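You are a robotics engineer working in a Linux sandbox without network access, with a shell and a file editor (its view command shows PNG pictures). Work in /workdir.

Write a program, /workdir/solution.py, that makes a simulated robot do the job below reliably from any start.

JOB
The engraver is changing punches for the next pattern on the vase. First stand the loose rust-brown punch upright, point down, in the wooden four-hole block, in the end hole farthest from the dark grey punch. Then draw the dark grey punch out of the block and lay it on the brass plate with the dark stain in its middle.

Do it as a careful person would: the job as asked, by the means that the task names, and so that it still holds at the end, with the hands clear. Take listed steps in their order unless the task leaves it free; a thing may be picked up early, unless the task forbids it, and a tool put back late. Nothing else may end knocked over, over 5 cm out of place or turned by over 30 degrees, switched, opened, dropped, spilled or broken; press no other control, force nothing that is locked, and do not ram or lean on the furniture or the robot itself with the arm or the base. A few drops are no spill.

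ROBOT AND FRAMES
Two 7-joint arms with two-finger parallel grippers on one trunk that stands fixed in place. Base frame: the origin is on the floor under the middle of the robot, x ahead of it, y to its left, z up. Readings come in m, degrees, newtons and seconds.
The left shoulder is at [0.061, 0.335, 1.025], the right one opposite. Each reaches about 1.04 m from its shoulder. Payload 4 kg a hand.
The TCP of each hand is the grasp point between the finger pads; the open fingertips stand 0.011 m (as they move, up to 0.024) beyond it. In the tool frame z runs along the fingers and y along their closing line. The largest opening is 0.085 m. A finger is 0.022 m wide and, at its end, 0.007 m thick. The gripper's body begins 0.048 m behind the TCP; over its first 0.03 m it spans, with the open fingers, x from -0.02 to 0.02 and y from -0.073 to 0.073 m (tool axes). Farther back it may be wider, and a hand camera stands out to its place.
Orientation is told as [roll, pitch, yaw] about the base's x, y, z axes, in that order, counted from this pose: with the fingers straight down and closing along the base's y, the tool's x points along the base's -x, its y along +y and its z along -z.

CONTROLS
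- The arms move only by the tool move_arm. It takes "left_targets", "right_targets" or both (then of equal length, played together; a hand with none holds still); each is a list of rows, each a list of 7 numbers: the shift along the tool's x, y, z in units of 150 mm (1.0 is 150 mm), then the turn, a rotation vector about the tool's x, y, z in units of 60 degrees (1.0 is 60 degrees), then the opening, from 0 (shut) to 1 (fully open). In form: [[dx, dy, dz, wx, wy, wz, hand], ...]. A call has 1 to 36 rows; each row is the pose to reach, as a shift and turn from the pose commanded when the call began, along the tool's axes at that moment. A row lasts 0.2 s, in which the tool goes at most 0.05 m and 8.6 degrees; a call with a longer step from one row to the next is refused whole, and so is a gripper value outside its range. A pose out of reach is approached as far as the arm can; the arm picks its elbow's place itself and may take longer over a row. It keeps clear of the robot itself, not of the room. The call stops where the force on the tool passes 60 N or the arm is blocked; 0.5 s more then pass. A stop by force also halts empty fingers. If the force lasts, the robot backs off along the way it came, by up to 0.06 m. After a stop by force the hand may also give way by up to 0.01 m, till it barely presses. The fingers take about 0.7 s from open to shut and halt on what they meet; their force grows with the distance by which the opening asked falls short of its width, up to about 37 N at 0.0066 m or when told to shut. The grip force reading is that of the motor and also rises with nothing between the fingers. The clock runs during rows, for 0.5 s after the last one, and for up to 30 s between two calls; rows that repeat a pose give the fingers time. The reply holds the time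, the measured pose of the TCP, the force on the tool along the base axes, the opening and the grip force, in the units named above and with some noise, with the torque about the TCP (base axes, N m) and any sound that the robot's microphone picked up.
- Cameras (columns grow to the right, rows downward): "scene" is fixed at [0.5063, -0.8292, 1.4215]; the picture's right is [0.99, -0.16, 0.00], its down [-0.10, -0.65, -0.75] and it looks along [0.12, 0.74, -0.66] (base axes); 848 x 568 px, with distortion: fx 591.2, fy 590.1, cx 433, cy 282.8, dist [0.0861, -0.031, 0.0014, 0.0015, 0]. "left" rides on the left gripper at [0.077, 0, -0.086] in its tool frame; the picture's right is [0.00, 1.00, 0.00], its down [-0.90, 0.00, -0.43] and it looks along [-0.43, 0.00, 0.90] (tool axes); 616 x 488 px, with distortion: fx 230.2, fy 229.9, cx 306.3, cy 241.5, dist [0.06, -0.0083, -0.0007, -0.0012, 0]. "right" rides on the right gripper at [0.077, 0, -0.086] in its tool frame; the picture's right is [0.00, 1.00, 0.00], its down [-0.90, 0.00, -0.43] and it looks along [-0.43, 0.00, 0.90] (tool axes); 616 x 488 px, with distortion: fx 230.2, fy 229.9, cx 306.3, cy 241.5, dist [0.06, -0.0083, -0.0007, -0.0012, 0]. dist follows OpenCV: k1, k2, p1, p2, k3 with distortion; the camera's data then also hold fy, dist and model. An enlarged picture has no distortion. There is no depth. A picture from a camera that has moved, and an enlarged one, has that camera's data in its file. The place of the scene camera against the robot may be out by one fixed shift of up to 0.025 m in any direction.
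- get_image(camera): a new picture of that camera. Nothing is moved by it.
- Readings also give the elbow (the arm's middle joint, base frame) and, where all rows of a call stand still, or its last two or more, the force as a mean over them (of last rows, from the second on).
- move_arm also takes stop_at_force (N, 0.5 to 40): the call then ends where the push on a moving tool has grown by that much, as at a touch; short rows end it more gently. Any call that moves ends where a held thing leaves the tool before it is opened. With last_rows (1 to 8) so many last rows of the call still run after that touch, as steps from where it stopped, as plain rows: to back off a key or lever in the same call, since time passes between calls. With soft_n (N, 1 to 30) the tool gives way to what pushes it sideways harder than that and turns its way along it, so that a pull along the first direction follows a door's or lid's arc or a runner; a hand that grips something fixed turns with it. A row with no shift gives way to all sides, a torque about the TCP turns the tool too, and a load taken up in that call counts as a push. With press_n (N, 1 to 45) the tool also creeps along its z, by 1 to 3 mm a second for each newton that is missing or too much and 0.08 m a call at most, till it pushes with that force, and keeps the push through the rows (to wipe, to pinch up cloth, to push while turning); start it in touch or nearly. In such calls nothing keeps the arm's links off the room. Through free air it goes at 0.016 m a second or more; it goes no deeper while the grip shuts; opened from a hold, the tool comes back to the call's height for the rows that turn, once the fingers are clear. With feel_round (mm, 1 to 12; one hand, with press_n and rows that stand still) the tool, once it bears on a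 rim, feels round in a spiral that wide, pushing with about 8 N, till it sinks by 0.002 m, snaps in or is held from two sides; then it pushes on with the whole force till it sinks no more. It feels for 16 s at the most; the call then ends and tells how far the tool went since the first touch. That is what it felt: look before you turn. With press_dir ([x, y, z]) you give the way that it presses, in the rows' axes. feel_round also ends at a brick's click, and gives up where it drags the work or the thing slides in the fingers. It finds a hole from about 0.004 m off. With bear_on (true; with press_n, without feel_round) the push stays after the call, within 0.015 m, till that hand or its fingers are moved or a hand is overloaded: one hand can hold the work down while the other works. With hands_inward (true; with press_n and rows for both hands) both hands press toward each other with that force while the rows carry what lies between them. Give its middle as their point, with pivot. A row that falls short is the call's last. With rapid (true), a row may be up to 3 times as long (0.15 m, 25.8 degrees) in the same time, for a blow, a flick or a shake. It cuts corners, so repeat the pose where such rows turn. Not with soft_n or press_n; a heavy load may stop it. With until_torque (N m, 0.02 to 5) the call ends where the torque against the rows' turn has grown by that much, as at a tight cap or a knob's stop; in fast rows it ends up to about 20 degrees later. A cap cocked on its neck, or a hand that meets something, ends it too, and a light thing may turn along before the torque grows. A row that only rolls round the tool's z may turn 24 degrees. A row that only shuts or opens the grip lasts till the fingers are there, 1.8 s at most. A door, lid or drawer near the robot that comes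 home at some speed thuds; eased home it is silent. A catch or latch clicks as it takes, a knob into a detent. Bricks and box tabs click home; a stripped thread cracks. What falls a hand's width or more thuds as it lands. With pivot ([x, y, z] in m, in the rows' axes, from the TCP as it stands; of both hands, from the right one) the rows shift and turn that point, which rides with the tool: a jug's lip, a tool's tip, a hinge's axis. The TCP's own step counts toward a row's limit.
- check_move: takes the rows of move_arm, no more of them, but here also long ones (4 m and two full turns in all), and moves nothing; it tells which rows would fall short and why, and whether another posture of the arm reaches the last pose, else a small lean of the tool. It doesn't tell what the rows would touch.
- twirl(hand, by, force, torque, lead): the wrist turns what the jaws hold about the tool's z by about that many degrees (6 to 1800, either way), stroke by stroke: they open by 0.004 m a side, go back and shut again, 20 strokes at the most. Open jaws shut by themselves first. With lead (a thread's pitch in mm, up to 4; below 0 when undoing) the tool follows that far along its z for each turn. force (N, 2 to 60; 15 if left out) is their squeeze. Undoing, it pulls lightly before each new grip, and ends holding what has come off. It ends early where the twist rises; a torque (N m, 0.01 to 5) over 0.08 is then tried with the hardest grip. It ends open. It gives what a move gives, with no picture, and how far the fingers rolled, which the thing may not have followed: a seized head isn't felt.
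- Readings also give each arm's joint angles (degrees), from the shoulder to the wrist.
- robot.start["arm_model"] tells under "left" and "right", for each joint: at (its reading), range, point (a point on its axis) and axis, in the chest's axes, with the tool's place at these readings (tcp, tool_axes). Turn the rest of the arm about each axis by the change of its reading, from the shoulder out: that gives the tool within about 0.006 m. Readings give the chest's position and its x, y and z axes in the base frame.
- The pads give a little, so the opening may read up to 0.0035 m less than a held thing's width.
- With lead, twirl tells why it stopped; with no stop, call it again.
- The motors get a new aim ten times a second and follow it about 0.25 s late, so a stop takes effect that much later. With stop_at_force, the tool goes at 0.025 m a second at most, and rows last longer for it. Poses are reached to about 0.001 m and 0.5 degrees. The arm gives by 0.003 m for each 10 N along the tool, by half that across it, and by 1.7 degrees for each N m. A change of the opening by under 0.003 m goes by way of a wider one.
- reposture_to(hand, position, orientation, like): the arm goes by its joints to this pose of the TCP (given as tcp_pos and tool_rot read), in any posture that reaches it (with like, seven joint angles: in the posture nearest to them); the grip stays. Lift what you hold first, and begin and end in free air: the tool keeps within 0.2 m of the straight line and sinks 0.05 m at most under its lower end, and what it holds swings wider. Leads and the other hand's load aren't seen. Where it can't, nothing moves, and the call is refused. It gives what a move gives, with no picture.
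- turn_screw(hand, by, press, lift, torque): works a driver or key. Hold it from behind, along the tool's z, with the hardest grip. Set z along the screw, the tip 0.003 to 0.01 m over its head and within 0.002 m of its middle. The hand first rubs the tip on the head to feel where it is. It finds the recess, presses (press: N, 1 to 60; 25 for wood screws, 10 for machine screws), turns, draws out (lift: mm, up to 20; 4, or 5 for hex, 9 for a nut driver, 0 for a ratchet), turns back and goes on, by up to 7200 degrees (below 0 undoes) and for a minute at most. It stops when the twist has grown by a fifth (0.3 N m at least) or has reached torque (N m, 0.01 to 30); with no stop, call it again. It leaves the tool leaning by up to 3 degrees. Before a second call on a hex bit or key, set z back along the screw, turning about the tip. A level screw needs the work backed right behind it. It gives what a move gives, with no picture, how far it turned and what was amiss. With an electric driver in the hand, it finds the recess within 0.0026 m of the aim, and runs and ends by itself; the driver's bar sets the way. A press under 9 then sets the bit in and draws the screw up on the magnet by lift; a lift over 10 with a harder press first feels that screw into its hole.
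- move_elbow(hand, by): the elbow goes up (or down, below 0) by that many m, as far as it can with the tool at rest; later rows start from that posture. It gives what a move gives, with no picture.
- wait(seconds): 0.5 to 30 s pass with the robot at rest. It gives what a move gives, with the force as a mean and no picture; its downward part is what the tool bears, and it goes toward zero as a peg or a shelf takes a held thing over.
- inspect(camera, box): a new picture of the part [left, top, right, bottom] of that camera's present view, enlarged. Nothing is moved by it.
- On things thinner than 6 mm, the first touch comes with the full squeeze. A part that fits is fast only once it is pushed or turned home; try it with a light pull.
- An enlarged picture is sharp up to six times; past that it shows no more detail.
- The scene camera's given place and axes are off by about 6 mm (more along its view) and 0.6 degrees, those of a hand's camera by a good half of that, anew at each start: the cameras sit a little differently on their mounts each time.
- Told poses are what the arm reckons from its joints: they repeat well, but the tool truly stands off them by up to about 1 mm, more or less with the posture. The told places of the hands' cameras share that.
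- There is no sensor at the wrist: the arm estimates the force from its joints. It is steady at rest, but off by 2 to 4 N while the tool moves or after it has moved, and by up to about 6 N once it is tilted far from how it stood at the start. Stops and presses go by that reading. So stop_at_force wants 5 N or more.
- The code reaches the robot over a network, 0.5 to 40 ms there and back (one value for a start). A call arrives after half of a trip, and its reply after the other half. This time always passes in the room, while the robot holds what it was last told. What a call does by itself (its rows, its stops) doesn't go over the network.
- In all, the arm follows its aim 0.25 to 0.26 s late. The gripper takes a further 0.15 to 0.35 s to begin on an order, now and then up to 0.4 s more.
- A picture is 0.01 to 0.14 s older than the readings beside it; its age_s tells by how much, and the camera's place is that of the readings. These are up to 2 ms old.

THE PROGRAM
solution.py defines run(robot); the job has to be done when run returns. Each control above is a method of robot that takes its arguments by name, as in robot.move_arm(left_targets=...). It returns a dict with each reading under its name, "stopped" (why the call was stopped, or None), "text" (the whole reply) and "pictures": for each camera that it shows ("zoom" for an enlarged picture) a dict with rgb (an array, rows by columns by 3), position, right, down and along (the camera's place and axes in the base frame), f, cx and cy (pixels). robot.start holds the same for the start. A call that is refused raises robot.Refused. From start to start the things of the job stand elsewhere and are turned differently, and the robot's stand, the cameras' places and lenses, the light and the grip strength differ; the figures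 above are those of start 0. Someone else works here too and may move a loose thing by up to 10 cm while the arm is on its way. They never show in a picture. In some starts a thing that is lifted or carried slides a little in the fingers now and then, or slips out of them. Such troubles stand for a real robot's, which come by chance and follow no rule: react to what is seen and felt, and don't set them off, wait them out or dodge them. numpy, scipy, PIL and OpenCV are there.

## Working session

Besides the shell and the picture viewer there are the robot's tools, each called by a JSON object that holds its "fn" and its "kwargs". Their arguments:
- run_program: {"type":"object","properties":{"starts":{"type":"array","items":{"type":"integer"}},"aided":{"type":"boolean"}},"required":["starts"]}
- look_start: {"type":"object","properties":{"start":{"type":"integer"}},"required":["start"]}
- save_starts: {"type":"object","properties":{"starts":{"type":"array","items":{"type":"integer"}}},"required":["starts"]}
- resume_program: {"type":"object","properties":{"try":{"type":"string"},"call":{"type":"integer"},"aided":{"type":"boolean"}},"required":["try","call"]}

Start 0 reads:
t: 0.0
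left_tcp_pos: [0.5299, 0.1218, 0.9708]
left_tool_rot: [0.0, -0.1, 0.0]
left_ft_force: [0.0, 0.0, 0.0]
left_wrist_torque: [0.0, 0.0, 0.0]
left_grip_width: 0.0853
left_grasp_force: 0.1
left_joint angles: [6.1, 34.7, -30.8, 77.6, 17.8, 72.5, 142.2]
left_elbow: [0.296, 0.311, 1.373]
right_tcp_pos: [0.4577, -0.2932, 1.0225]
right_tool_rot: [0.0, 0.0, 0.0]
right_ft_force: [0.0, 0.0, 0.0]
right_wrist_torque: [0.0, 0.0, 0.0]
right_grip_width: 0.0853
right_grasp_force: 0.0
right_joint angles: [-43.9, 39.4, -86.5, 93.2, 39.5, 85.3, 134.6]
right_elbow: [0.2409, -0.5201, 1.354]
chest position: [-0.0, -0.0, 1.0246]
chest axes: [[1.0, -0.0002, 0.0], [0.0002, 1.0, 0.0], [0.0, 0.0, 1.0]]
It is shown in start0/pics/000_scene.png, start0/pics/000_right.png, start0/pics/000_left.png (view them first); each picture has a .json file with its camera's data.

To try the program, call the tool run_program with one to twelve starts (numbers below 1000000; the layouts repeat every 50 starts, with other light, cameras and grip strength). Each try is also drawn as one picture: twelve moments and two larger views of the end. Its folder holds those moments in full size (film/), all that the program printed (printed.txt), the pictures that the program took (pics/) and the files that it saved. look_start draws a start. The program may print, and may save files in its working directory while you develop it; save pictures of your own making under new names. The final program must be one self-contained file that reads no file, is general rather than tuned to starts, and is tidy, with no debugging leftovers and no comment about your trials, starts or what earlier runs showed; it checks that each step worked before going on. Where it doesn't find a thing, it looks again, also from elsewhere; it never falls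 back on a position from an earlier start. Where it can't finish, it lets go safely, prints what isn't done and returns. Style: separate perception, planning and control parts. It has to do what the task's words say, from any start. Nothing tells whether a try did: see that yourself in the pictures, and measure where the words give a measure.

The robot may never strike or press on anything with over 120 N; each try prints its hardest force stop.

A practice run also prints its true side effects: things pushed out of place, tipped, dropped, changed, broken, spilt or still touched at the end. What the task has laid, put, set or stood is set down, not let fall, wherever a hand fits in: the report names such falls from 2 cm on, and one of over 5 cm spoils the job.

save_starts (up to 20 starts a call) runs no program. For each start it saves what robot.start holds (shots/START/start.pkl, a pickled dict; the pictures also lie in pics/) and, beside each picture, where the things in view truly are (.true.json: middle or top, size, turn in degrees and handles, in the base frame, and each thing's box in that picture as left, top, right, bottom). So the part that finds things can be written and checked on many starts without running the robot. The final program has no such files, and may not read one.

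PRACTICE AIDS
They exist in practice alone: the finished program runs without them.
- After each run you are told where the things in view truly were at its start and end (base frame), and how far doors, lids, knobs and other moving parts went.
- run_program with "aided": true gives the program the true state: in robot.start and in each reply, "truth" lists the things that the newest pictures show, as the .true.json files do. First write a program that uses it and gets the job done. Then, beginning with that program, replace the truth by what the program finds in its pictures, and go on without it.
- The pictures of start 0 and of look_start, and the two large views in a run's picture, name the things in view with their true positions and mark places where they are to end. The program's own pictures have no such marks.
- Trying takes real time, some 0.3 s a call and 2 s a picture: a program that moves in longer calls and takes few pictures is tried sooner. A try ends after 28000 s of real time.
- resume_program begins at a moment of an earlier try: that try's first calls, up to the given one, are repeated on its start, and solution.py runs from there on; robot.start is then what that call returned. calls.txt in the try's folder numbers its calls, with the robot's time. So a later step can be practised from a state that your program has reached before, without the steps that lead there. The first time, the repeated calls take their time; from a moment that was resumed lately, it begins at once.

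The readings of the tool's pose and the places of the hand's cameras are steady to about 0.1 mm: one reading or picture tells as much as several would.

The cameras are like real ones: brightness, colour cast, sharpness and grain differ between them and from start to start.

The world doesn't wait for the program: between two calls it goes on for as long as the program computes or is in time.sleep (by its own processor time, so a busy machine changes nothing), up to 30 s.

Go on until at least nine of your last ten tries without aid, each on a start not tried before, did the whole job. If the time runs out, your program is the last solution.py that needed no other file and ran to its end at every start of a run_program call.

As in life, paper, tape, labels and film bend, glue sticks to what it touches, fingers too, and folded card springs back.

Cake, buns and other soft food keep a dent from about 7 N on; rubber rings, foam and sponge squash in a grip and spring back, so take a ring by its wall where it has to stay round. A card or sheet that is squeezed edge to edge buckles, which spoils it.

```bash
cd /workdir; ls -laR . | head -50; for f in start0/pics/*.json; do echo $f; cat $f; echo; done; nproc; free -g; python3 -c "import cv2, scipy, numpy; print(cv2.__version__, scipy.__version__, numpy.__version__)"
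```

```text
.:
total 16
drwxr-xr-x  4 agent agent 4096 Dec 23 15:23 .
drwxr-xr-x 22 root  root  4096 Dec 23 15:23 ..
drwxr-xr-x  2 agent agent 4096 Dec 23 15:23 pics
drwxr-xr-x  3 agent agent 4096 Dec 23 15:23 start0

./pics:
total 8
drwxr-xr-x 2 agent agent 4096 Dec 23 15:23 .
drwxr-xr-x 4 agent agent 4096 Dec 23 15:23 ..

./start0:
total 12
drwxr-xr-x 3 agent agent 4096 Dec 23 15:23 .
drwxr-xr-x 4 agent agent 4096 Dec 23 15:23 ..
drwxr-xr-x 2 agent agent 4096 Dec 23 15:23 pics

./start0/pics:
total 1420
drwxr-xr-x 2 agent agent   4096 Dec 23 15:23 .
drwxr-xr-x 3 agent agent   4096 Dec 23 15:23 ..
-rw-r--r-- 1 agent agent    274 Jan  1  1970 000_left.json
-rw-r--r-- 1 agent agent 429496 Jan  1  1970 000_left.png
-rw-r--r-- 1 agent agent    274 Jan  1  1970 000_right.json
-rw-r--r-- 1 agent agent 357335 Jan  1  1970 000_right.png
-rw-r--r-- 1 agent agent    275 Jan  1  1970 000_scene.json
-rw-r--r-- 1 agent agent 641098 Jan  1  1970 000_scene.png
start0/pics/000_left.json
{"position": [0.4532, 0.1211, 1.0567], "right": [0.0007, 1.0, 0.0001], "down": [0.9021, -0.0007, 0.4317], "along": [0.4317, -0.0003, -0.9021], "f": 230.2, "cx": 306.3, "cy": 241.5, "fy": 229.9, "dist": [0.06, -0.0083, -0.0007, -0.0012, 0], "model": "radial", "age_s": 0.025}
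start0/pics/000_right.json
{"position": [0.3819, -0.2931, 1.1086], "right": [0.0004, 1.0, 0.0014], "down": [0.9025, -0.0009, 0.4306], "along": [0.4306, 0.0011, -0.9025], "f": 230.2, "cx": 306.3, "cy": 241.5, "fy": 229.9, "dist": [0.06, -0.0083, -0.0007, -0.0012, 0], "model": "radial", "age_s": 0.038}
start0/pics/000_scene.json
{"position": [0.5063, -0.8292, 1.4215], "right": [0.9875, -0.1576, 0.0], "down": [-0.1037, -0.6498, -0.753], "along": [0.1187, 0.7435, -0.6581], "f": 591.2, "cx": 433.0, "cy": 282.8, "fy": 590.1, "dist": [0.0861, -0.031, 0.0014, 0.0015, 0], "model": "radial", "age_s": 0.038}
2
               total        used        free      shared  buff/cache   available
Mem:               3           0           3           0           0           3
Swap:              0           0           0
4.12.0 1.16.1 2.3.5
```

View /workdir/start0/pics/000_scene.png

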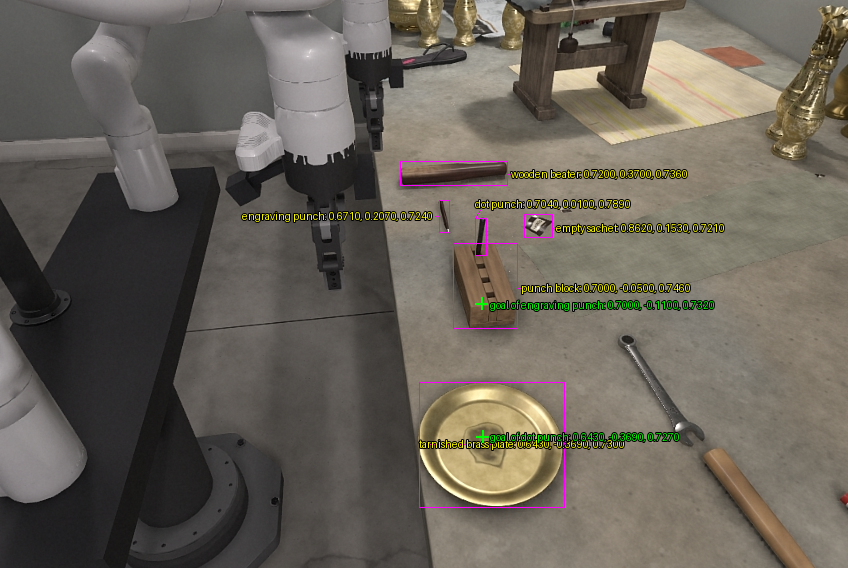

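View /workdir/start0/pics/000_right.png

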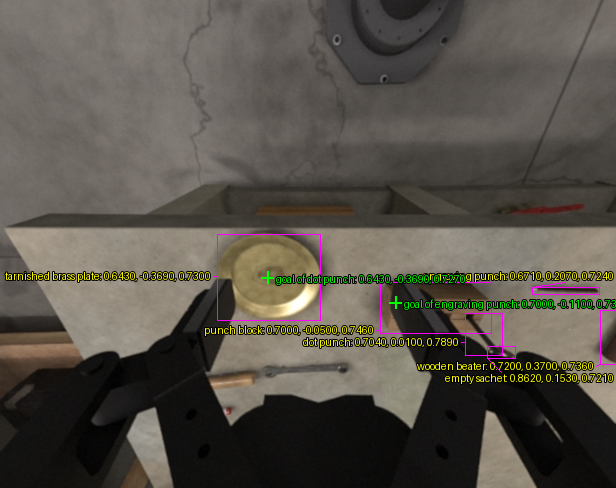

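View /workdir/start0/pics/000_left.png

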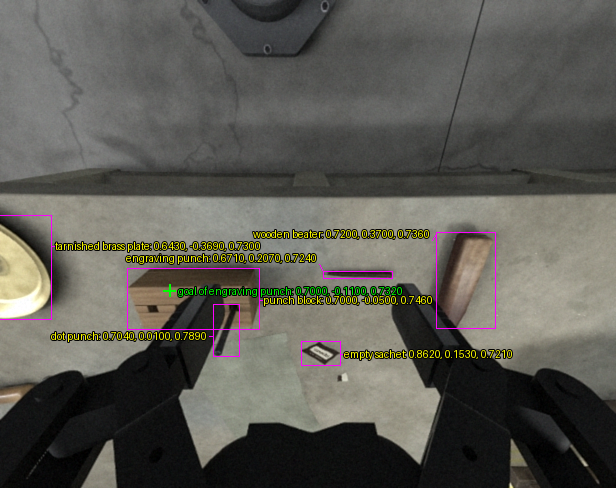

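{"fn": "save_starts", "kwargs": {"starts": [0,1,2,3,4,5,6,7,8,9,10,11,12,13,14,15,16,17,18,19]}}

```text
shots/0: start.pkl, pics/000_scene.true.json, pics/000_right.true.json, pics/000_left.true.json
shots/1: start.pkl, pics/000_scene.true.json, pics/000_right.true.json, pics/000_left.true.json
shots/2: start.pkl, pics/000_scene.true.json, pics/000_right.true.json, pics/000_left.true.json
shots/3: start.pkl, pics/000_scene.true.json, pics/000_right.true.json, pics/000_left.true.json
shots/4: start.pkl, pics/000_scene.true.json, pics/000_right.true.json, pics/000_left.true.json
shots/5: start.pkl, pics/000_scene.true.json, pics/000_right.true.json, pics/000_left.true.json
shots/6: start.pkl, pics/000_scene.true.json, pics/000_right.true.json, pics/000_left.true.json
shots/7: start.pkl, pics/000_scene.true.json, pics/000_right.true.json, pics/000_left.true.json
shots/8: start.pkl, pics/000_scene.true.json, pics/000_right.true.json, pics/000_left.true.json
shots/9: start.pkl, pics/000_scene.true.json, pics/000_right.true.json, pics/000_left.true.json
shots/10: start.pkl, pics/000_scene.true.json, pics/000_right.true.json, pics/000_left.true.json
shots/11: start.pkl, pics/000_scene.true.json, pics/000_right.true.json, pics/000_left.true.json
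shots/12: start.pkl, pics/000_scene.true.json, pics/000_right.true.json, pics/000_left.true.json
shots/13: start.pkl, pics/000_scene.true.json, pics/000_right.true.json, pics/000_left.true.json
shots/14: start.pkl, pics/000_scene.true.json, pics/000_right.true.json, pics/000_left.true.json
shots/15: start.pkl, pics/000_scene.true.json, pics/000_right.true.json, pics/000_left.true.json
shots/16: start.pkl, pics/000_scene.true.json, pics/000_right.true.json, pics/000_left.true.json
shots/17: start.pkl, pics/000_scene.true.json, pics/000_right.true.json, pics/000_left.true.json
shots/18: start.pkl, pics/000_scene.true.json, pics/000_right.true.json, pics/000_left.true.json
shots/19: start.pkl, pics/000_scene.true.json, pics/000_right.true.json, pics/000_left.true.json
```

```bash
cd /workdir; ls shots/0 shots/0/pics; cat shots/0/pics/000_scene.true.json; echo; python3 -c "
import pickle
s=pickle.load(open('shots/0/start.pkl','rb'))
for k,v in s.items():
    if k=='pictures':
        for c,p in v.items(): print(c,{a:(b if a!='rgb' else b.shape) for a,b in p.items()})
    else: print(k,':',v)
"
```

```text
shots/0:
pics
start.pkl

shots/0/pics:
000_left.json
000_left.png
000_left.true.json
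000_right.json
000_right.png
000_right.true.json
000_scene.json
000_scene.png
000_scene.true.json
{"time_s": 0.0, "things": [{"name": "engraving punch", "centre": [0.671, 0.207, 0.724], "size": [0.01, 0.01, 0.115], "yaw": -91.0, "tilt": 89, "foot_top_z": [0.719, 0.73], "box": [439, 200, 449, 232]}, {"name": "punch block hole", "top": [0.7, -0.11, 0.732], "size": [0.014, 0.014], "yaw": -90.0}, {"name": "dot punch", "centre": [0.704, 0.01, 0.789], "size": [0.01, 0.01, 0.115], "yaw": -90.0, "tilt": 4, "foot_top_z": [0.732, 0.847], "box": [475, 218, 486, 255]}, {"name": "tarnished brass plate", "centre": [0.643, -0.369, 0.73], "size": [0.2, 0.195, 0.02], "yaw": -128.0, "tilt": 0, "foot_top_z": [0.72, 0.74], "box": [419, 382, 564, 507]}, {"name": "punch block", "centre": [0.7, -0.05, 0.746], "size": [0.17, 0.08, 0.052], "yaw": -90.0, "tilt": 0, "foot_top_z": [0.72, 0.772], "box": [453, 243, 517, 328]}, {"name": "wooden beater", "centre": [0.72, 0.37, 0.736], "size": [0.25, 0.037, 0.032], "yaw": 0.0, "tilt": 0, "foot_top_z": [0.72, 0.752], "box": [400, 161, 507, 185]}, {"name": "empty sachet", "centre": [0.862, 0.153, 0.721], "corners": [[0.899, 0.161, 0.72], [0.862, 0.191, 0.722], [0.833, 0.148, 0.72], [0.855, 0.11, 0.721]], "top_z": 0.722, "own_corners": [[0.862, 0.191, 0.722], [0.855, 0.11, 0.721], [0.899, 0.161, 0.72], [0.899, 0.161, 0.72]], "lies_open": 1.0, "box": [524, 214, 552, 237]}]}
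stopped : None
text : t: 0.0
left_tcp_pos: [0.5299, 0.1218, 0.9708]
left_tool_rot: [0.0, -0.1, 0.0]
left_ft_force: [0.0, 0.0, 0.0]
left_wrist_torque: [0.0, 0.0, 0.0]
left_grip_width: 0.0853
left_grasp_force: 0.1
left_joint angles: [6.1, 34.7, -30.8, 77.6, 17.8, 72.5, 142.2]
left_elbow: [0.296, 0.311, 1.373]
right_tcp_pos: [0.4577, -0.2932, 1.0225]
right_tool_rot: [0.0, 0.0, 0.0]
right_ft_force: [0.0, 0.0, 0.0]
right_wrist_torque: [0.0, 0.0, 0.0]
right_grip_width: 0.0853
right_grasp_force: 0.0
right_joint angles: [-43.9, 39.4, -86.5, 93.2, 39.5, 85.3, 134.6]
right_elbow: [0.2409, -0.5201, 1.354]
chest position: [-0.0, -0.0, 1.0246]
chest axes: [[1.0, -0.0002, 0.0], [0.0002, 1.0, 0.0], [0.0, 0.0, 1.0]]
t : 0.0
left_tcp_pos : [0.5299, 0.1218, 0.9708]
left_tool_rot : [0.0, -0.1, 0.0]
left_ft_force : [0.0, 0.0, 0.0]
left_wrist_torque : [0.0, 0.0, 0.0]
left_grip_width : 0.0853
left_grasp_force : 0.1
left_joint angles : [6.1, 34.7, -30.8, 77.6, 17.8, 72.5, 142.2]
left_elbow : [0.296, 0.311, 1.373]
right_tcp_pos : [0.4577, -0.2932, 1.0225]
right_tool_rot : [0.0, 0.0, 0.0]
right_ft_force : [0.0, 0.0, 0.0]
right_wrist_torque : [0.0, 0.0, 0.0]
right_grip_width : 0.0853
right_grasp_force : 0.0
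right_joint angles : [-43.9, 39.4, -86.5, 93.2, 39.5, 85.3, 134.6]
right_elbow : [0.2409, -0.5201, 1.354]
chest position : [-0.0, -0.0, 1.0246]
chest axes : [[1.0, -0.0002, 0.0], [0.0002, 1.0, 0.0], [0.0, 0.0, 1.0]]
scene {'position': array([ 0.5063, -0.8292,  1.4215]), 'right': array([ 0.9875, -0.1576,  0.    ]), 'down': array([-0.1037, -0.6498, -0.753 ]), 'along': array([ 0.1187,  0.7435, -0.6581]), 'f': 591.2, 'cx': 433.0, 'cy': 282.8, 'fy': 590.1, 'dist': array([ 0.0861, -0.031 ,  0.0014,  0.0015,  0.    ]), 'model': 'radial', 'age_s': 0.038, 'rgb': (568, 848, 3)}
right {'position': array([ 0.3819, -0.2931,  1.1086]), 'right': array([4.0e-04, 1.0e+00, 1.4e-03]), 'down': array([ 9.025e-01, -9.000e-04,  4.306e-01]), 'along': array([ 0.4306,  0.0011, -0.9025]), 'f': 230.2, 'cx': 306.3, 'cy': 241.5, 'fy': 229.9, 'dist': array([ 0.06  , -0.0083, -0.0007, -0.0012,  0.    ]), 'model': 'radial', 'age_s': 0.038, 'rgb': (488, 616, 3)}
left {'position': array([0.4532, 0.1211, 1.0567]), 'right': array([7.e-04, 1.e+00, 1.e-04]), 'down': array([ 9.021e-01, -7.000e-04,  4.317e-01]), 'along': array([ 4.317e-01, -3.000e-04, -9.021e-01]), 'f': 230.2, 'cx': 306.3, 'cy': 241.5, 'fy': 229.9, 'dist': array([ 0.06  , -0.0083, -0.0007, -0.0012,  0.    ]), 'model': 'radial', 'age_s': 0.025, 'rgb': (488, 616, 3)}
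arm_model : {'left': {'at': [6.14, 34.66, -30.81, 77.59, 17.8, 72.47, 142.25], 'range': [[-175.0, 175.0], [-126.0, 126.0], [-175.0, 175.0], [2.0, 145.0], [-175.0, 175.0], [-117.0, 117.0], [-175.0, 175.0]], 'point': [[0.06, 0.33, -0.1284], [0.0606, 0.3353, 0.0], [0.1802, 0.3289, 0.173], [0.2959, 0.3109, 0.3479], [0.4498, 0.184, 0.2872], [0.5296, 0.122, 0.2554], [0.5296, 0.1218, 0.0879]], 'axis': [[0.0, 0.0, -1.0], [0.107, 0.9943, 0.0], [0.5655, -0.0608, 0.8225], [0.5108, 0.8089, -0.2913], [0.754, -0.5842, -0.3003], [0.6126, 0.7904, 0.0003], [0.001, -0.0003, -1.0]], 'slides': [False, False, False, False, False, False, False], 'tcp': [0.5298, 0.1217, -0.0541], 'tool_axes': [[-1.0, 0.0004, -0.001], [0.0004, 1.0, -0.0003], [0.001, -0.0003, -1.0]]}, 'right': {'at': [-43.94, 39.44, -86.5, 93.18, 39.49, 85.29, 134.62], 'range': [[-175.0, 175.0], [-126.0, 126.0], [-175.0, 175.0], [2.0, 145.0], [-175.0, 175.0], [-117.0, 117.0], [-175.0, 175.0]], 'point': [[0.06, -0.33, -0.1284], [0.0563, -0.3339, 0.0], [0.1481, -0.4312, 0.1625], [0.241, -0.5203, 0.329], [0.3837, -0.3687, 0.316], [0.4577, -0.2935, 0.3074], [0.4576, -0.2932, 0.14]], 'axis': [[0.0, 0.0, 1.0], [0.694, 0.72, 0.0], [-0.4574, 0.4409, -0.7723], [-0.5127, 0.5789, 0.6341], [-0.7001, -0.7094, 0.0815], [-0.7117, 0.7025, 0.0003], [-0.0001, -0.0006, 1.0]], 'slides': [False, False, False, False, False, False, False], 'tcp': [0.4577, -0.2932, -0.0021], 'tool_axes': [[-1.0, 0.0001, -0.0001], [0.0001, 1.0, 0.0006], [0.0001, 0.0006, -1.0]]}}
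```

```bash
cd /workdir; mkdir -p dev; cat > dev/mont.py <<'E'
import cv2,sys,numpy as np
def mont(files,out,cols=3,scale=1.0,labels=None):
    ims=[cv2.imread(f) if isinstance(f,str) else f for f in files]
    ims=[cv2.resize(i,None,fx=scale,fy=scale,interpolation=cv2.INTER_AREA if scale<1 else cv2.INTER_CUBIC) for i in ims]
    h=max(i.shape[0] for i in ims);w=max(i.shape[1] for i in ims)
    rows=(len(ims)+cols-1)//cols
    M=np.zeros((rows*h,cols*w,3),np.uint8)
    for k,i in enumerate(ims):
        r,c=divmod(k,cols);M[r*h:r*h+i.shape[0],c*w:c*w+i.shape[1]]=i
        cv2.putText(M,str(labels[k] if labels else k),(c*w+5,r*h+20),0,0.6,(0,255,255),2)
    cv2.imwrite(out,M)
E
python3 -c "
import sys;sys.path.insert(0,'dev')
from mont import mont
mont([f'shots/{i}/pics/000_scene.png' for i in range(0,6)],'dev/m0.png',2,1,list(range(0,6)))
mont([f'shots/{i}/pics/000_scene.png' for i in range(6,12)],'dev/m1.png',2,1,list(range(6,12)))
mont([f'shots/{i}/pics/000_scene.png' for i in range(12,20)],'dev/m2.png',2,0.9,list(range(12,20)))
"
```

```text
(no output)
```

View /workdir/dev/m0.png

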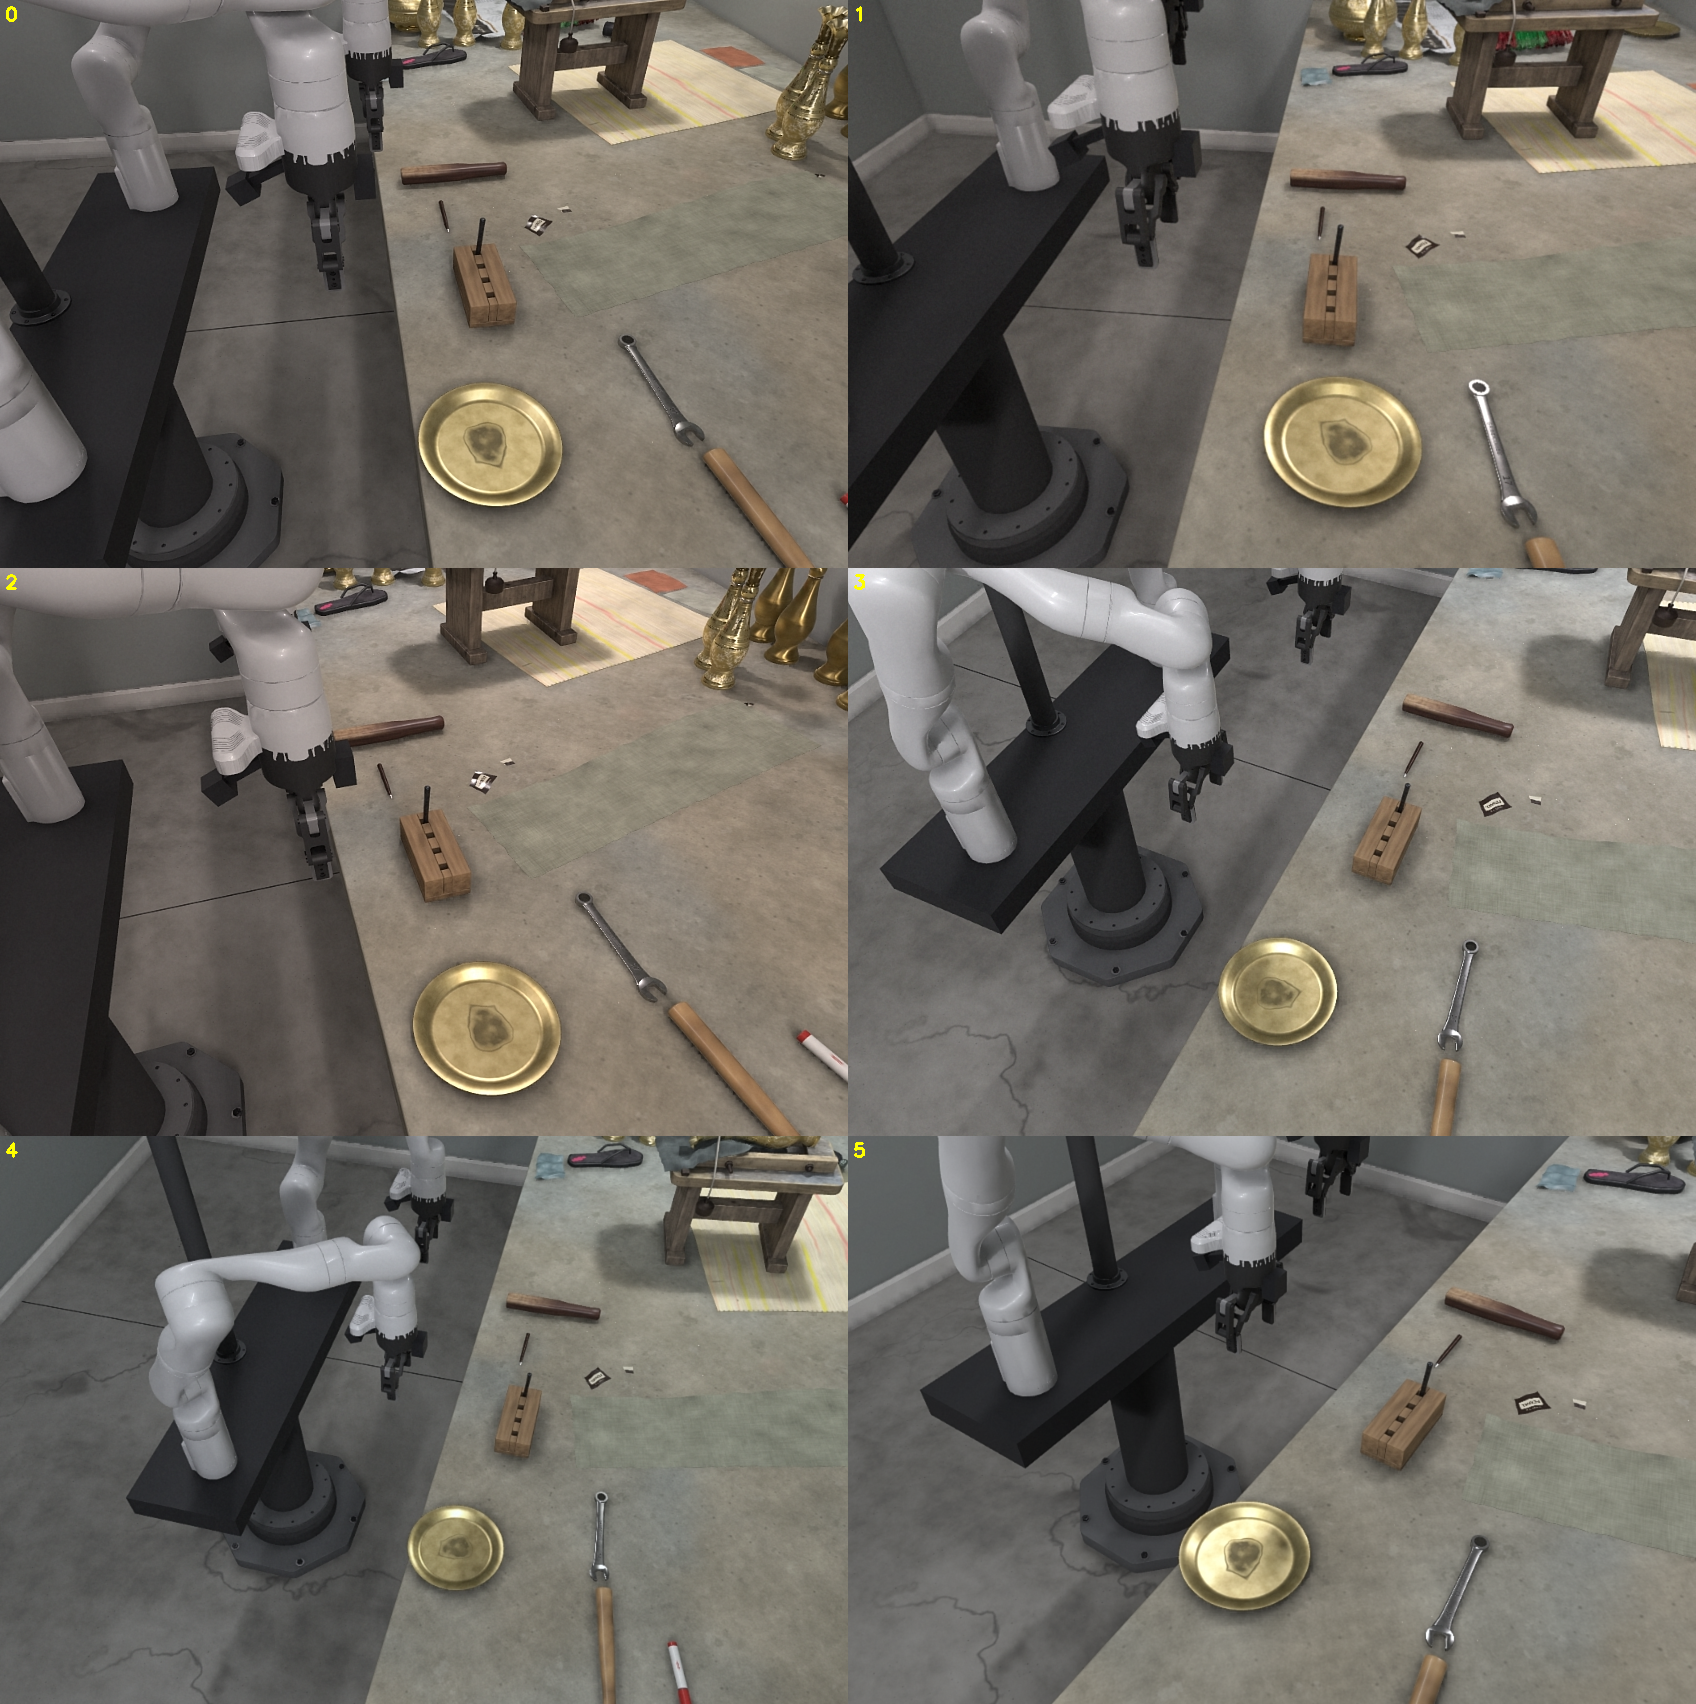

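View /workdir/dev/m1.png

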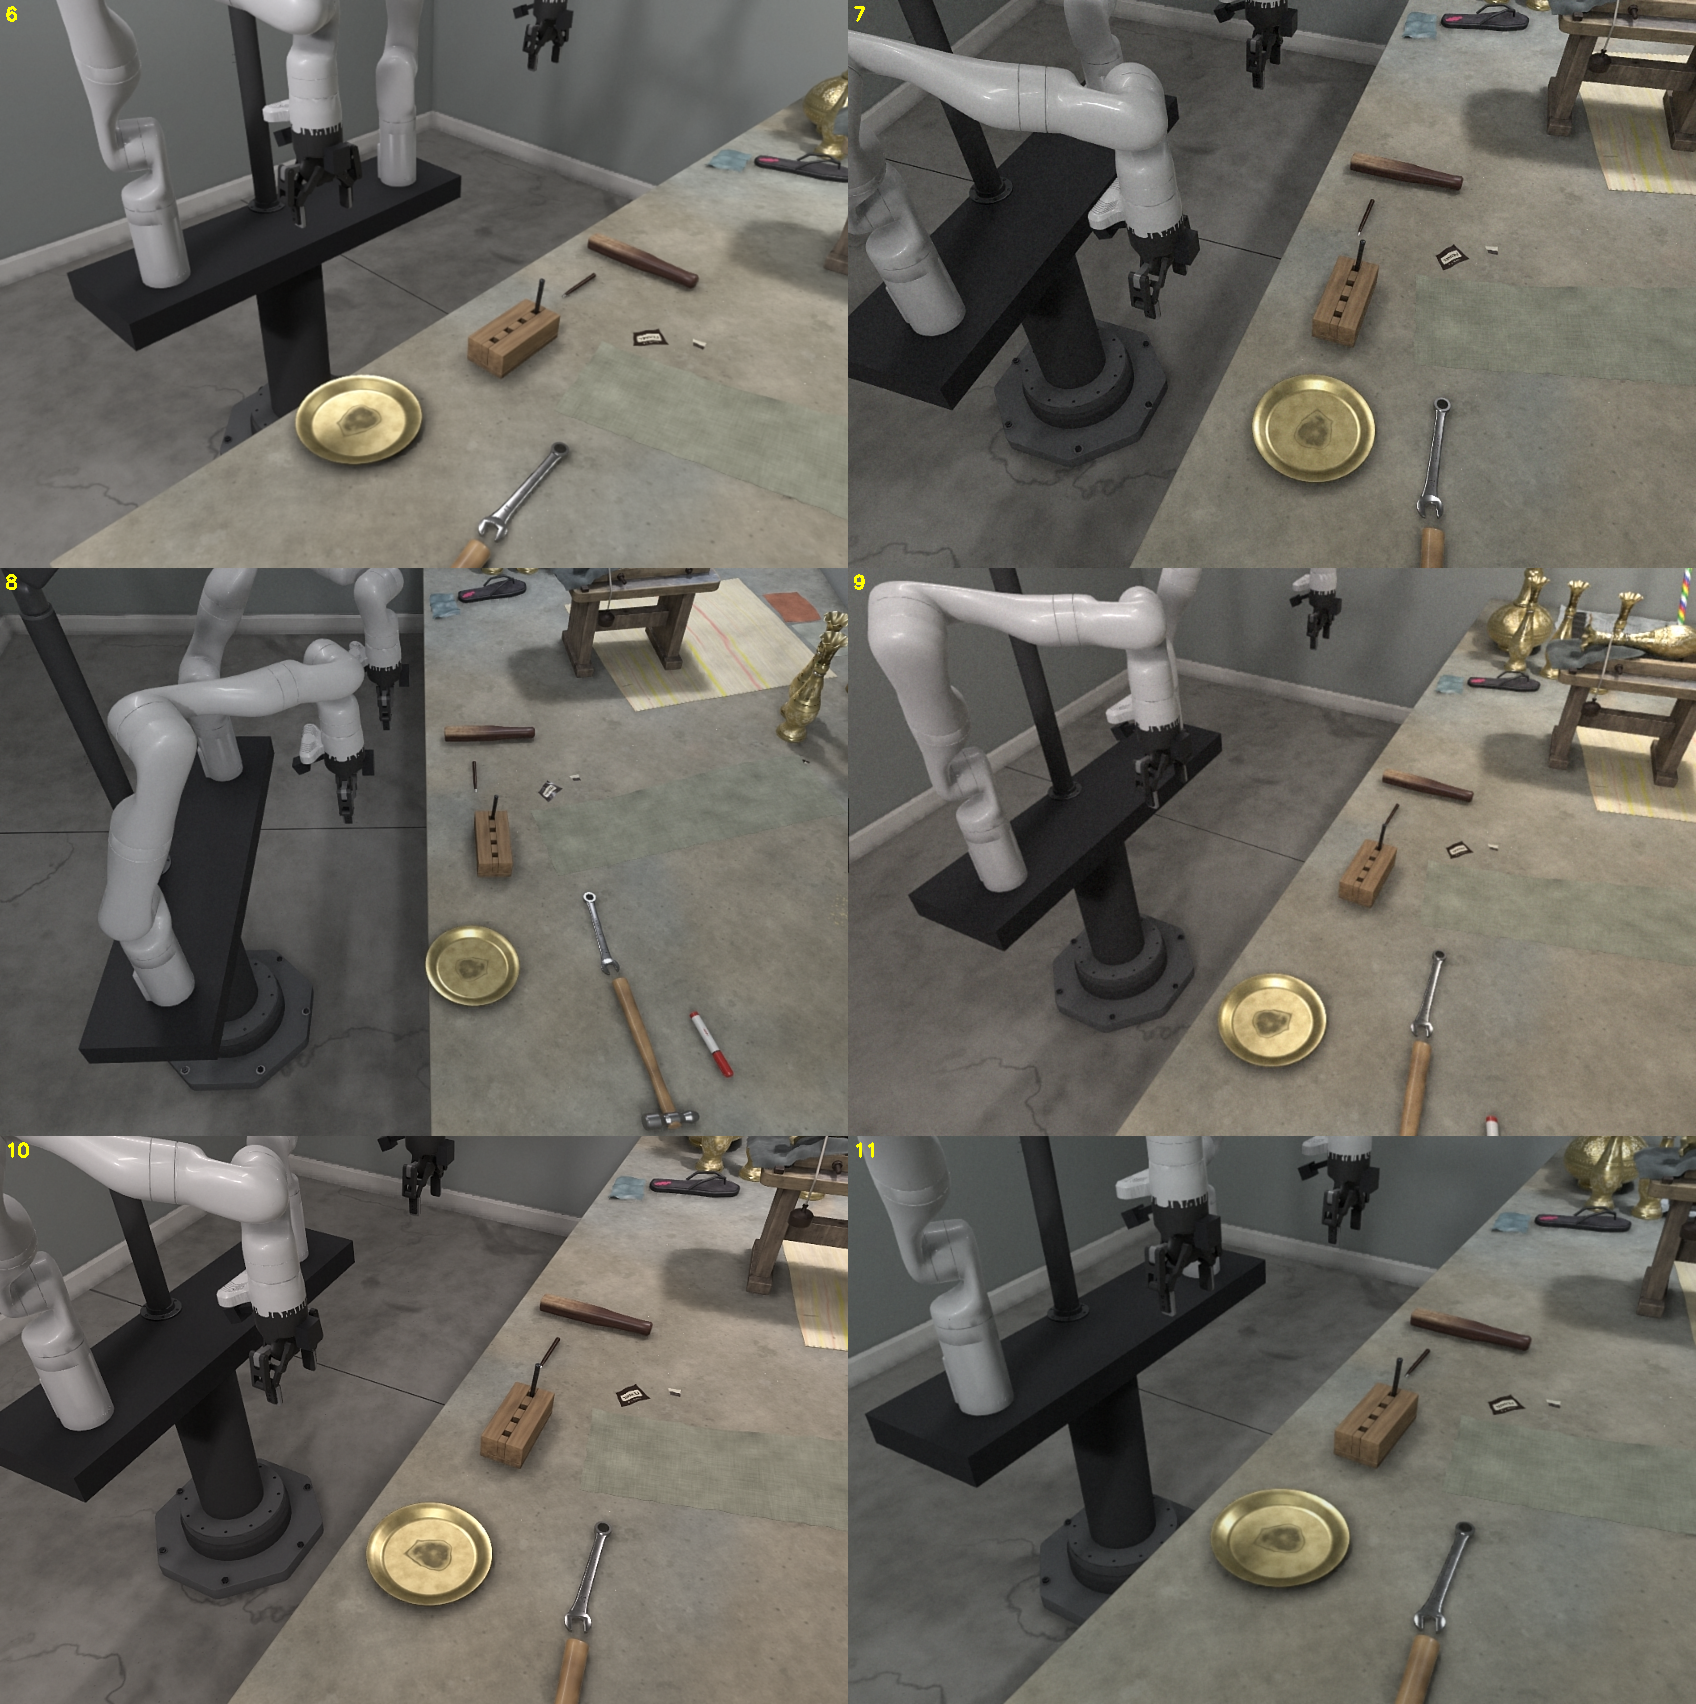

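View /workdir/dev/m2.png

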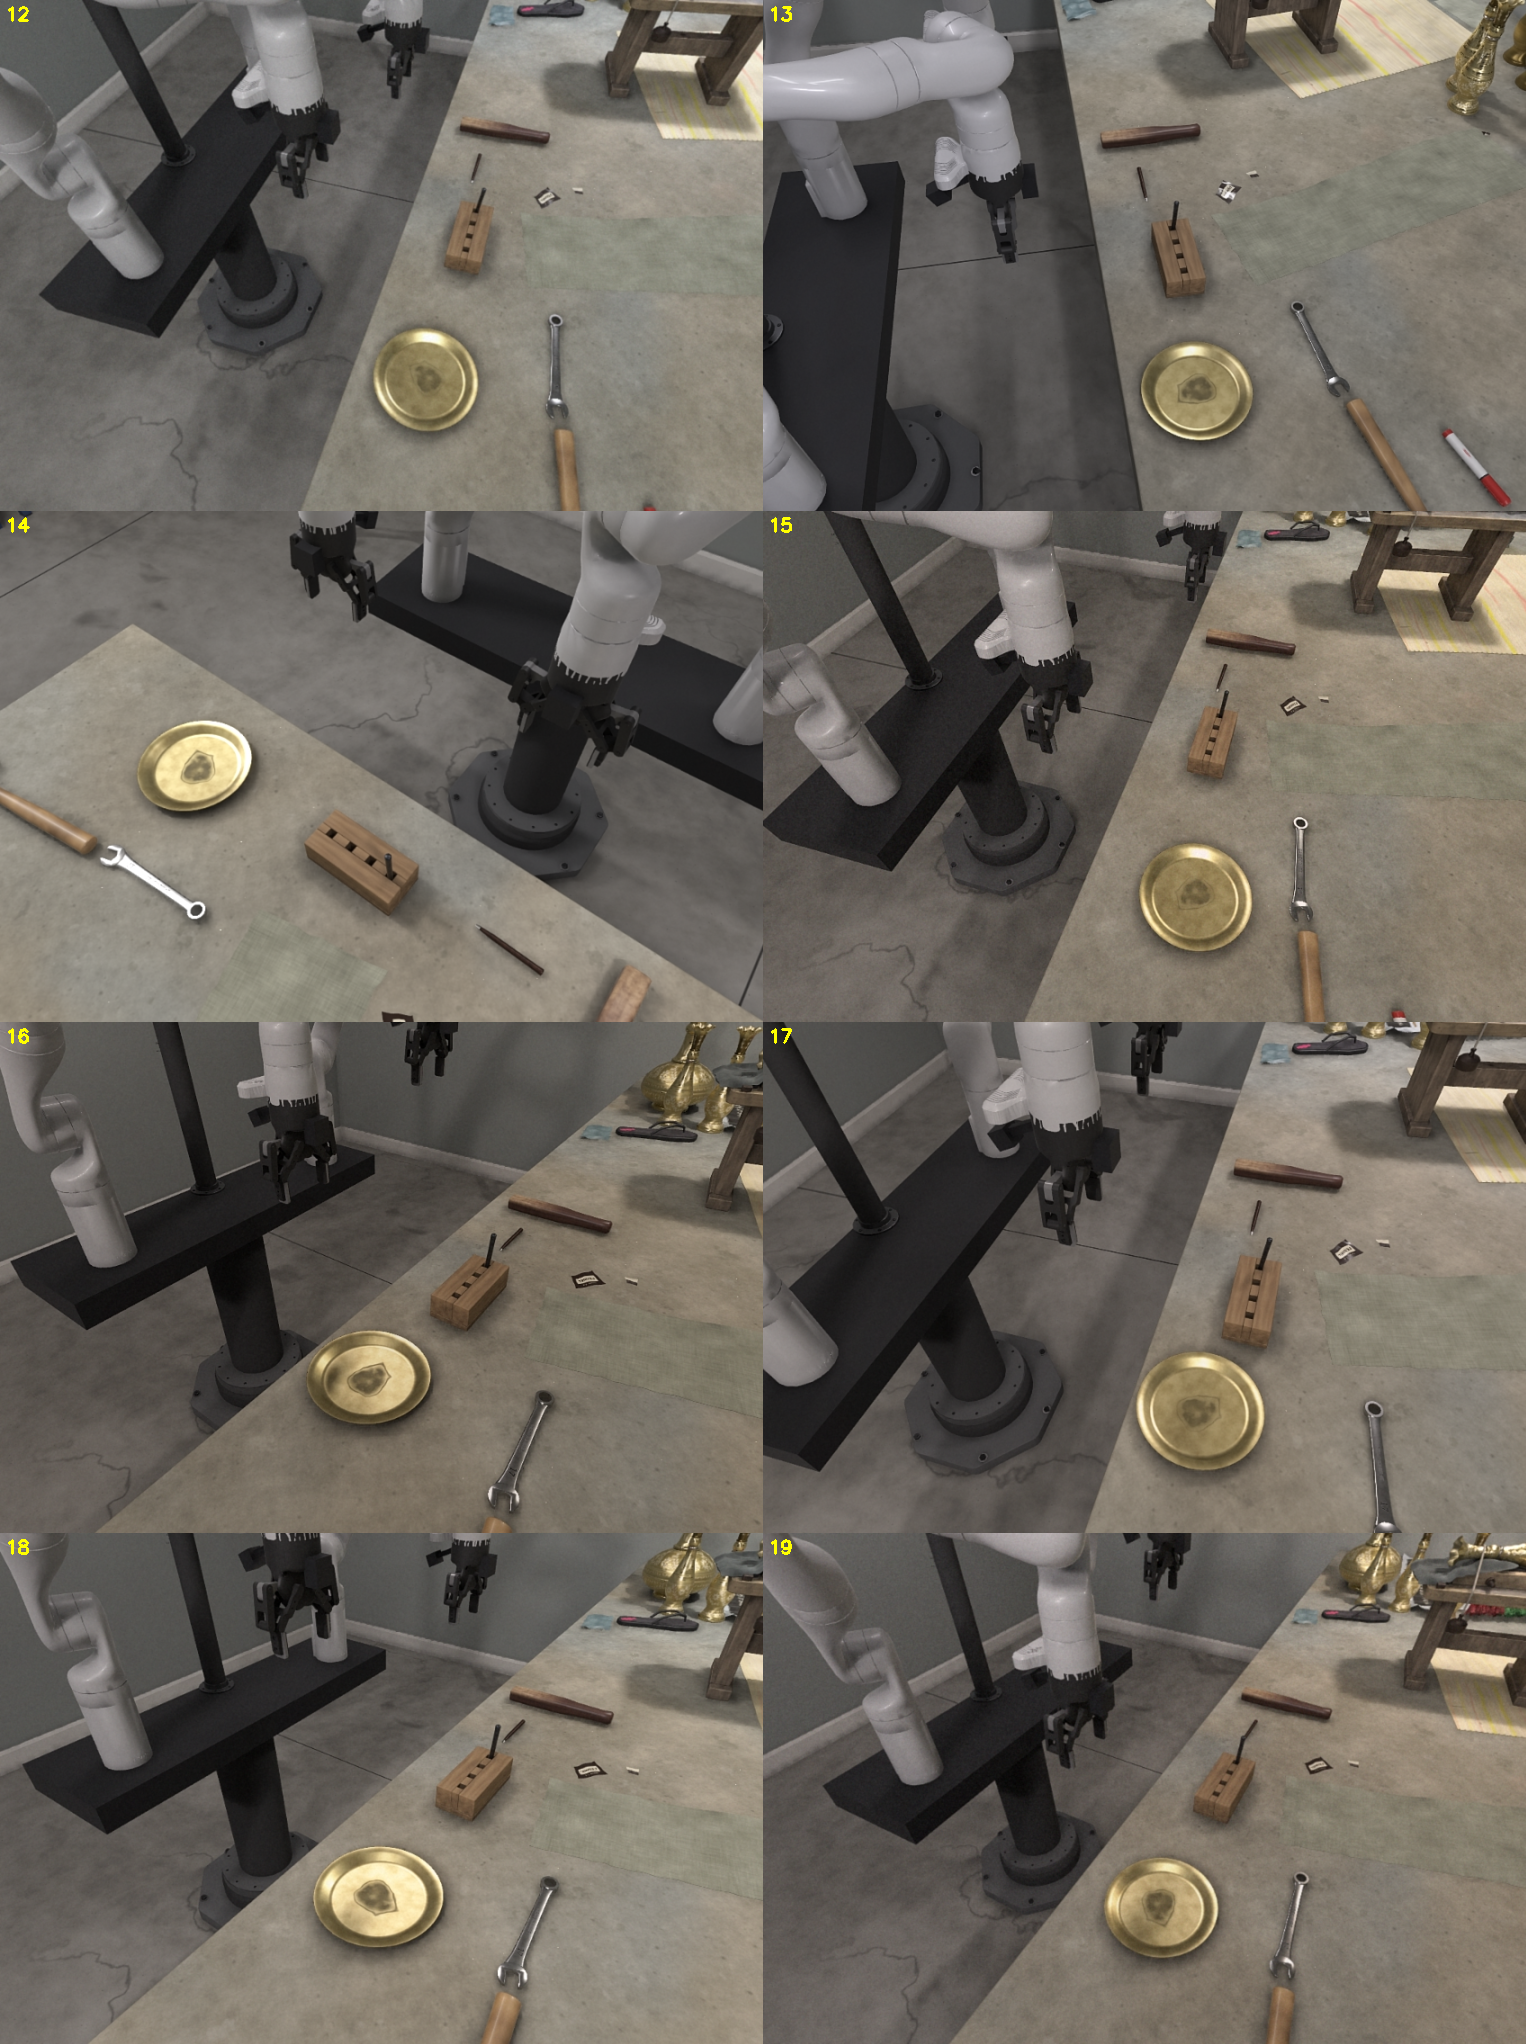

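```bash
cd /workdir; python3 -c "
import json,pickle,numpy as np
for i in range(20):
    T={}
    for c in ['scene','left','right']:
        for t in json.load(open(f'shots/{i}/pics/000_{c}.true.json'))['things']: T[t['name']]=t
    s=pickle.load(open(f'shots/{i}/start.pkl','rb'))
    e=T['engraving punch'];d=T['dot punch'];b=T['punch block'];p=T['tarnished brass plate'];h=T['punch block hole']
    print(i,'E',e['centre'],e['yaw'],e['tilt'],'D',d['centre'],d['tilt'],'B',b['centre'],b['yaw'],'H',h['top'],'P',p['centre'],p['size'])
    print('    ',s['left_tcp_pos'],s['left_tool_rot'],s['right_tcp_pos'],s['right_tool_rot'],s['chest position'],s['pictures']['scene']['position'],s['pictures']['scene']['f'],s['pictures']['left']['f'],s['pictures']['left']['rgb'].shape, [k for k in T if k not in ('engraving punch','dot punch','punch block','tarnished brass plate','punch block hole')])
"
```

```text
0 E [0.671, 0.207, 0.724] -91.0 89 D [0.704, 0.01, 0.789] 4 B [0.7, -0.05, 0.746] -90.0 H [0.7, -0.11, 0.732] P [0.643, -0.369, 0.73] [0.2, 0.195, 0.02]
     [0.5299, 0.1218, 0.9708] [0.0, -0.1, 0.0] [0.4577, -0.2932, 1.0225] [0.0, 0.0, 0.0] [-0.0, -0.0, 1.0246] [ 0.5063 -0.8292  1.4215] 591.2 230.2 (488, 616, 3) ['wooden beater', 'empty sachet']
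1 E [0.671, 0.257, 0.724] -91.0 89 D [0.704, 0.06, 0.789] 4 B [0.7, 0.0, 0.746] -90.0 H [0.7, -0.06, 0.732] P [0.724, -0.265, 0.73] [0.2, 0.195, 0.02]
     [0.4309, 0.1604, 1.0527] [0.0, 0.0, 0.1] [0.501, -0.211, 0.9922] [0.1, -0.1, -0.1] [-0.0, -0.0, 1.0248] [ 0.683  -0.7467  1.3474] 594.7 230.2 (488, 616, 3) []
2 E [0.671, 0.257, 0.724] -91.0 89 D [0.704, 0.06, 0.789] 4 B [0.7, 0.0, 0.746] -90.0 H [0.7, -0.06, 0.732] P [0.678, -0.33, 0.73] [0.2, 0.195, 0.02]
     [0.5099, 0.1882, 0.9718] [0.0, 0.0, 0.0] [0.5004, -0.2115, 1.0127] [0.0, 0.0, 0.0] [-0.0001, 0.0001, 1.0247] [ 0.4789 -0.7436  1.4705] 608.1 230.2 (488, 616, 3) ['wooden beater', 'empty sachet']
3 E [0.721, 0.257, 0.724] -91.0 89 D [0.754, 0.06, 0.789] 4 B [0.75, 0.0, 0.746] -90.0 H [0.75, -0.06, 0.732] P [0.69, -0.379, 0.73] [0.2, 0.195, 0.02]
     [0.5196, 0.1582, 1.0241] [0.0, 0.0, 0.0] [0.4902, -0.2345, 0.9795] [0.0, 0.0, -0.1] [0.0001, 0.0, 1.0248] [ 0.9423 -0.8956  1.8129] 713.5 230.2 (488, 616, 3) []
4 E [0.671, 0.207, 0.724] -91.0 89 D [0.704, 0.01, 0.789] 4 B [0.7, -0.05, 0.746] -90.0 H [0.7, -0.11, 0.732] P [0.631, -0.407, 0.73] [0.2, 0.195, 0.02]
     [0.4338, 0.1532, 1.0515] [0.0, 0.0, 0.1] [0.4798, -0.2555, 1.0561] [0.0, -0.1, 0.0] [-0.0, -0.0, 1.0248] [ 0.7903 -1.1968  2.1199] 756.4 230.2 (488, 616, 3) []
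5 E [0.671, 0.207, 0.724] -91.0 89 D [0.704, 0.01, 0.789] 4 B [0.7, -0.05, 0.746] -90.0 H [0.7, -0.11, 0.732] P [0.622, -0.43, 0.73] [0.2, 0.195, 0.02]
     [0.4502, 0.0929, 1.043] [-0.1, 0.0, 0.0] [0.4963, -0.2222, 0.975] [0.0, -0.1, -0.1] [0.0001, 0.0, 1.0248] [ 1.0548 -0.972   1.6792] 753.0 230.2 (488, 616, 3) []
6 E [0.671, 0.257, 0.724] -91.0 89 D [0.704, 0.06, 0.789] 4 B [0.7, 0.0, 0.746] -90.0 H [0.7, -0.06, 0.732] P [0.644, -0.329, 0.73] [0.2, 0.195, 0.02]
     [0.3177, 0.5647, 1.0512] [0.0, 0.0, 0.0] [0.4841, -0.2467, 1.0186] [0.0, 0.0, 0.0] [-0.0003, -0.0001, 1.0248] [ 1.312  -0.8754  1.5441] 722.7 230.2 (488, 616, 3) []
7 E [0.721, 0.207, 0.724] -91.0 89 D [0.754, 0.01, 0.789] 4 B [0.75, -0.05, 0.746] -90.0 H [0.75, -0.11, 0.732] P [0.772, -0.321, 0.73] [0.2, 0.195, 0.02]
     [0.5005, 0.211, 1.0277] [0.0, 0.0, 0.0] [0.5389, -0.3207, 0.9811] [0.0, 0.0, 0.0] [-0.0, -0.0001, 1.0248] [ 0.931  -0.948   1.7497] 716.8 230.2 (488, 616, 3) ['wooden beater']
8 E [0.721, 0.307, 0.724] -91.0 89 D [0.754, 0.11, 0.789] 4 B [0.75, 0.05, 0.746] -90.0 H [0.75, -0.01, 0.732] P [0.684, -0.286, 0.73] [0.2, 0.195, 0.02]
     [0.5051, 0.2003, 1.0265] [0.0, 0.0, 0.0] [0.443, -0.1225, 1.0677] [0.0, 0.0, 0.0] [0.0001, 0.0001, 1.0248] [ 0.6015 -1.1444  2.093 ] 756.4 230.2 (488, 616, 3) []Traceback (most recent call last):
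  File "<string>", line 8, in <module>
    e=T['engraving punch'];d=T['dot punch'];b=T['punch block'];p=T['tarnished brass plate'];h=T['punch block hole']
                                              ~^^^^^^^^^^^^^^^
KeyError: 'punch block'
```

```bash
cd /workdir; python3 -c "
import sys;sys.path.insert(0,'dev')
from mont import mont
mont([f'shots/{i}/pics/000_left.png' for i in range(0,9)],'dev/m0.png',3,1,list(range(0,9)))
"
```

```text
(no output)
```

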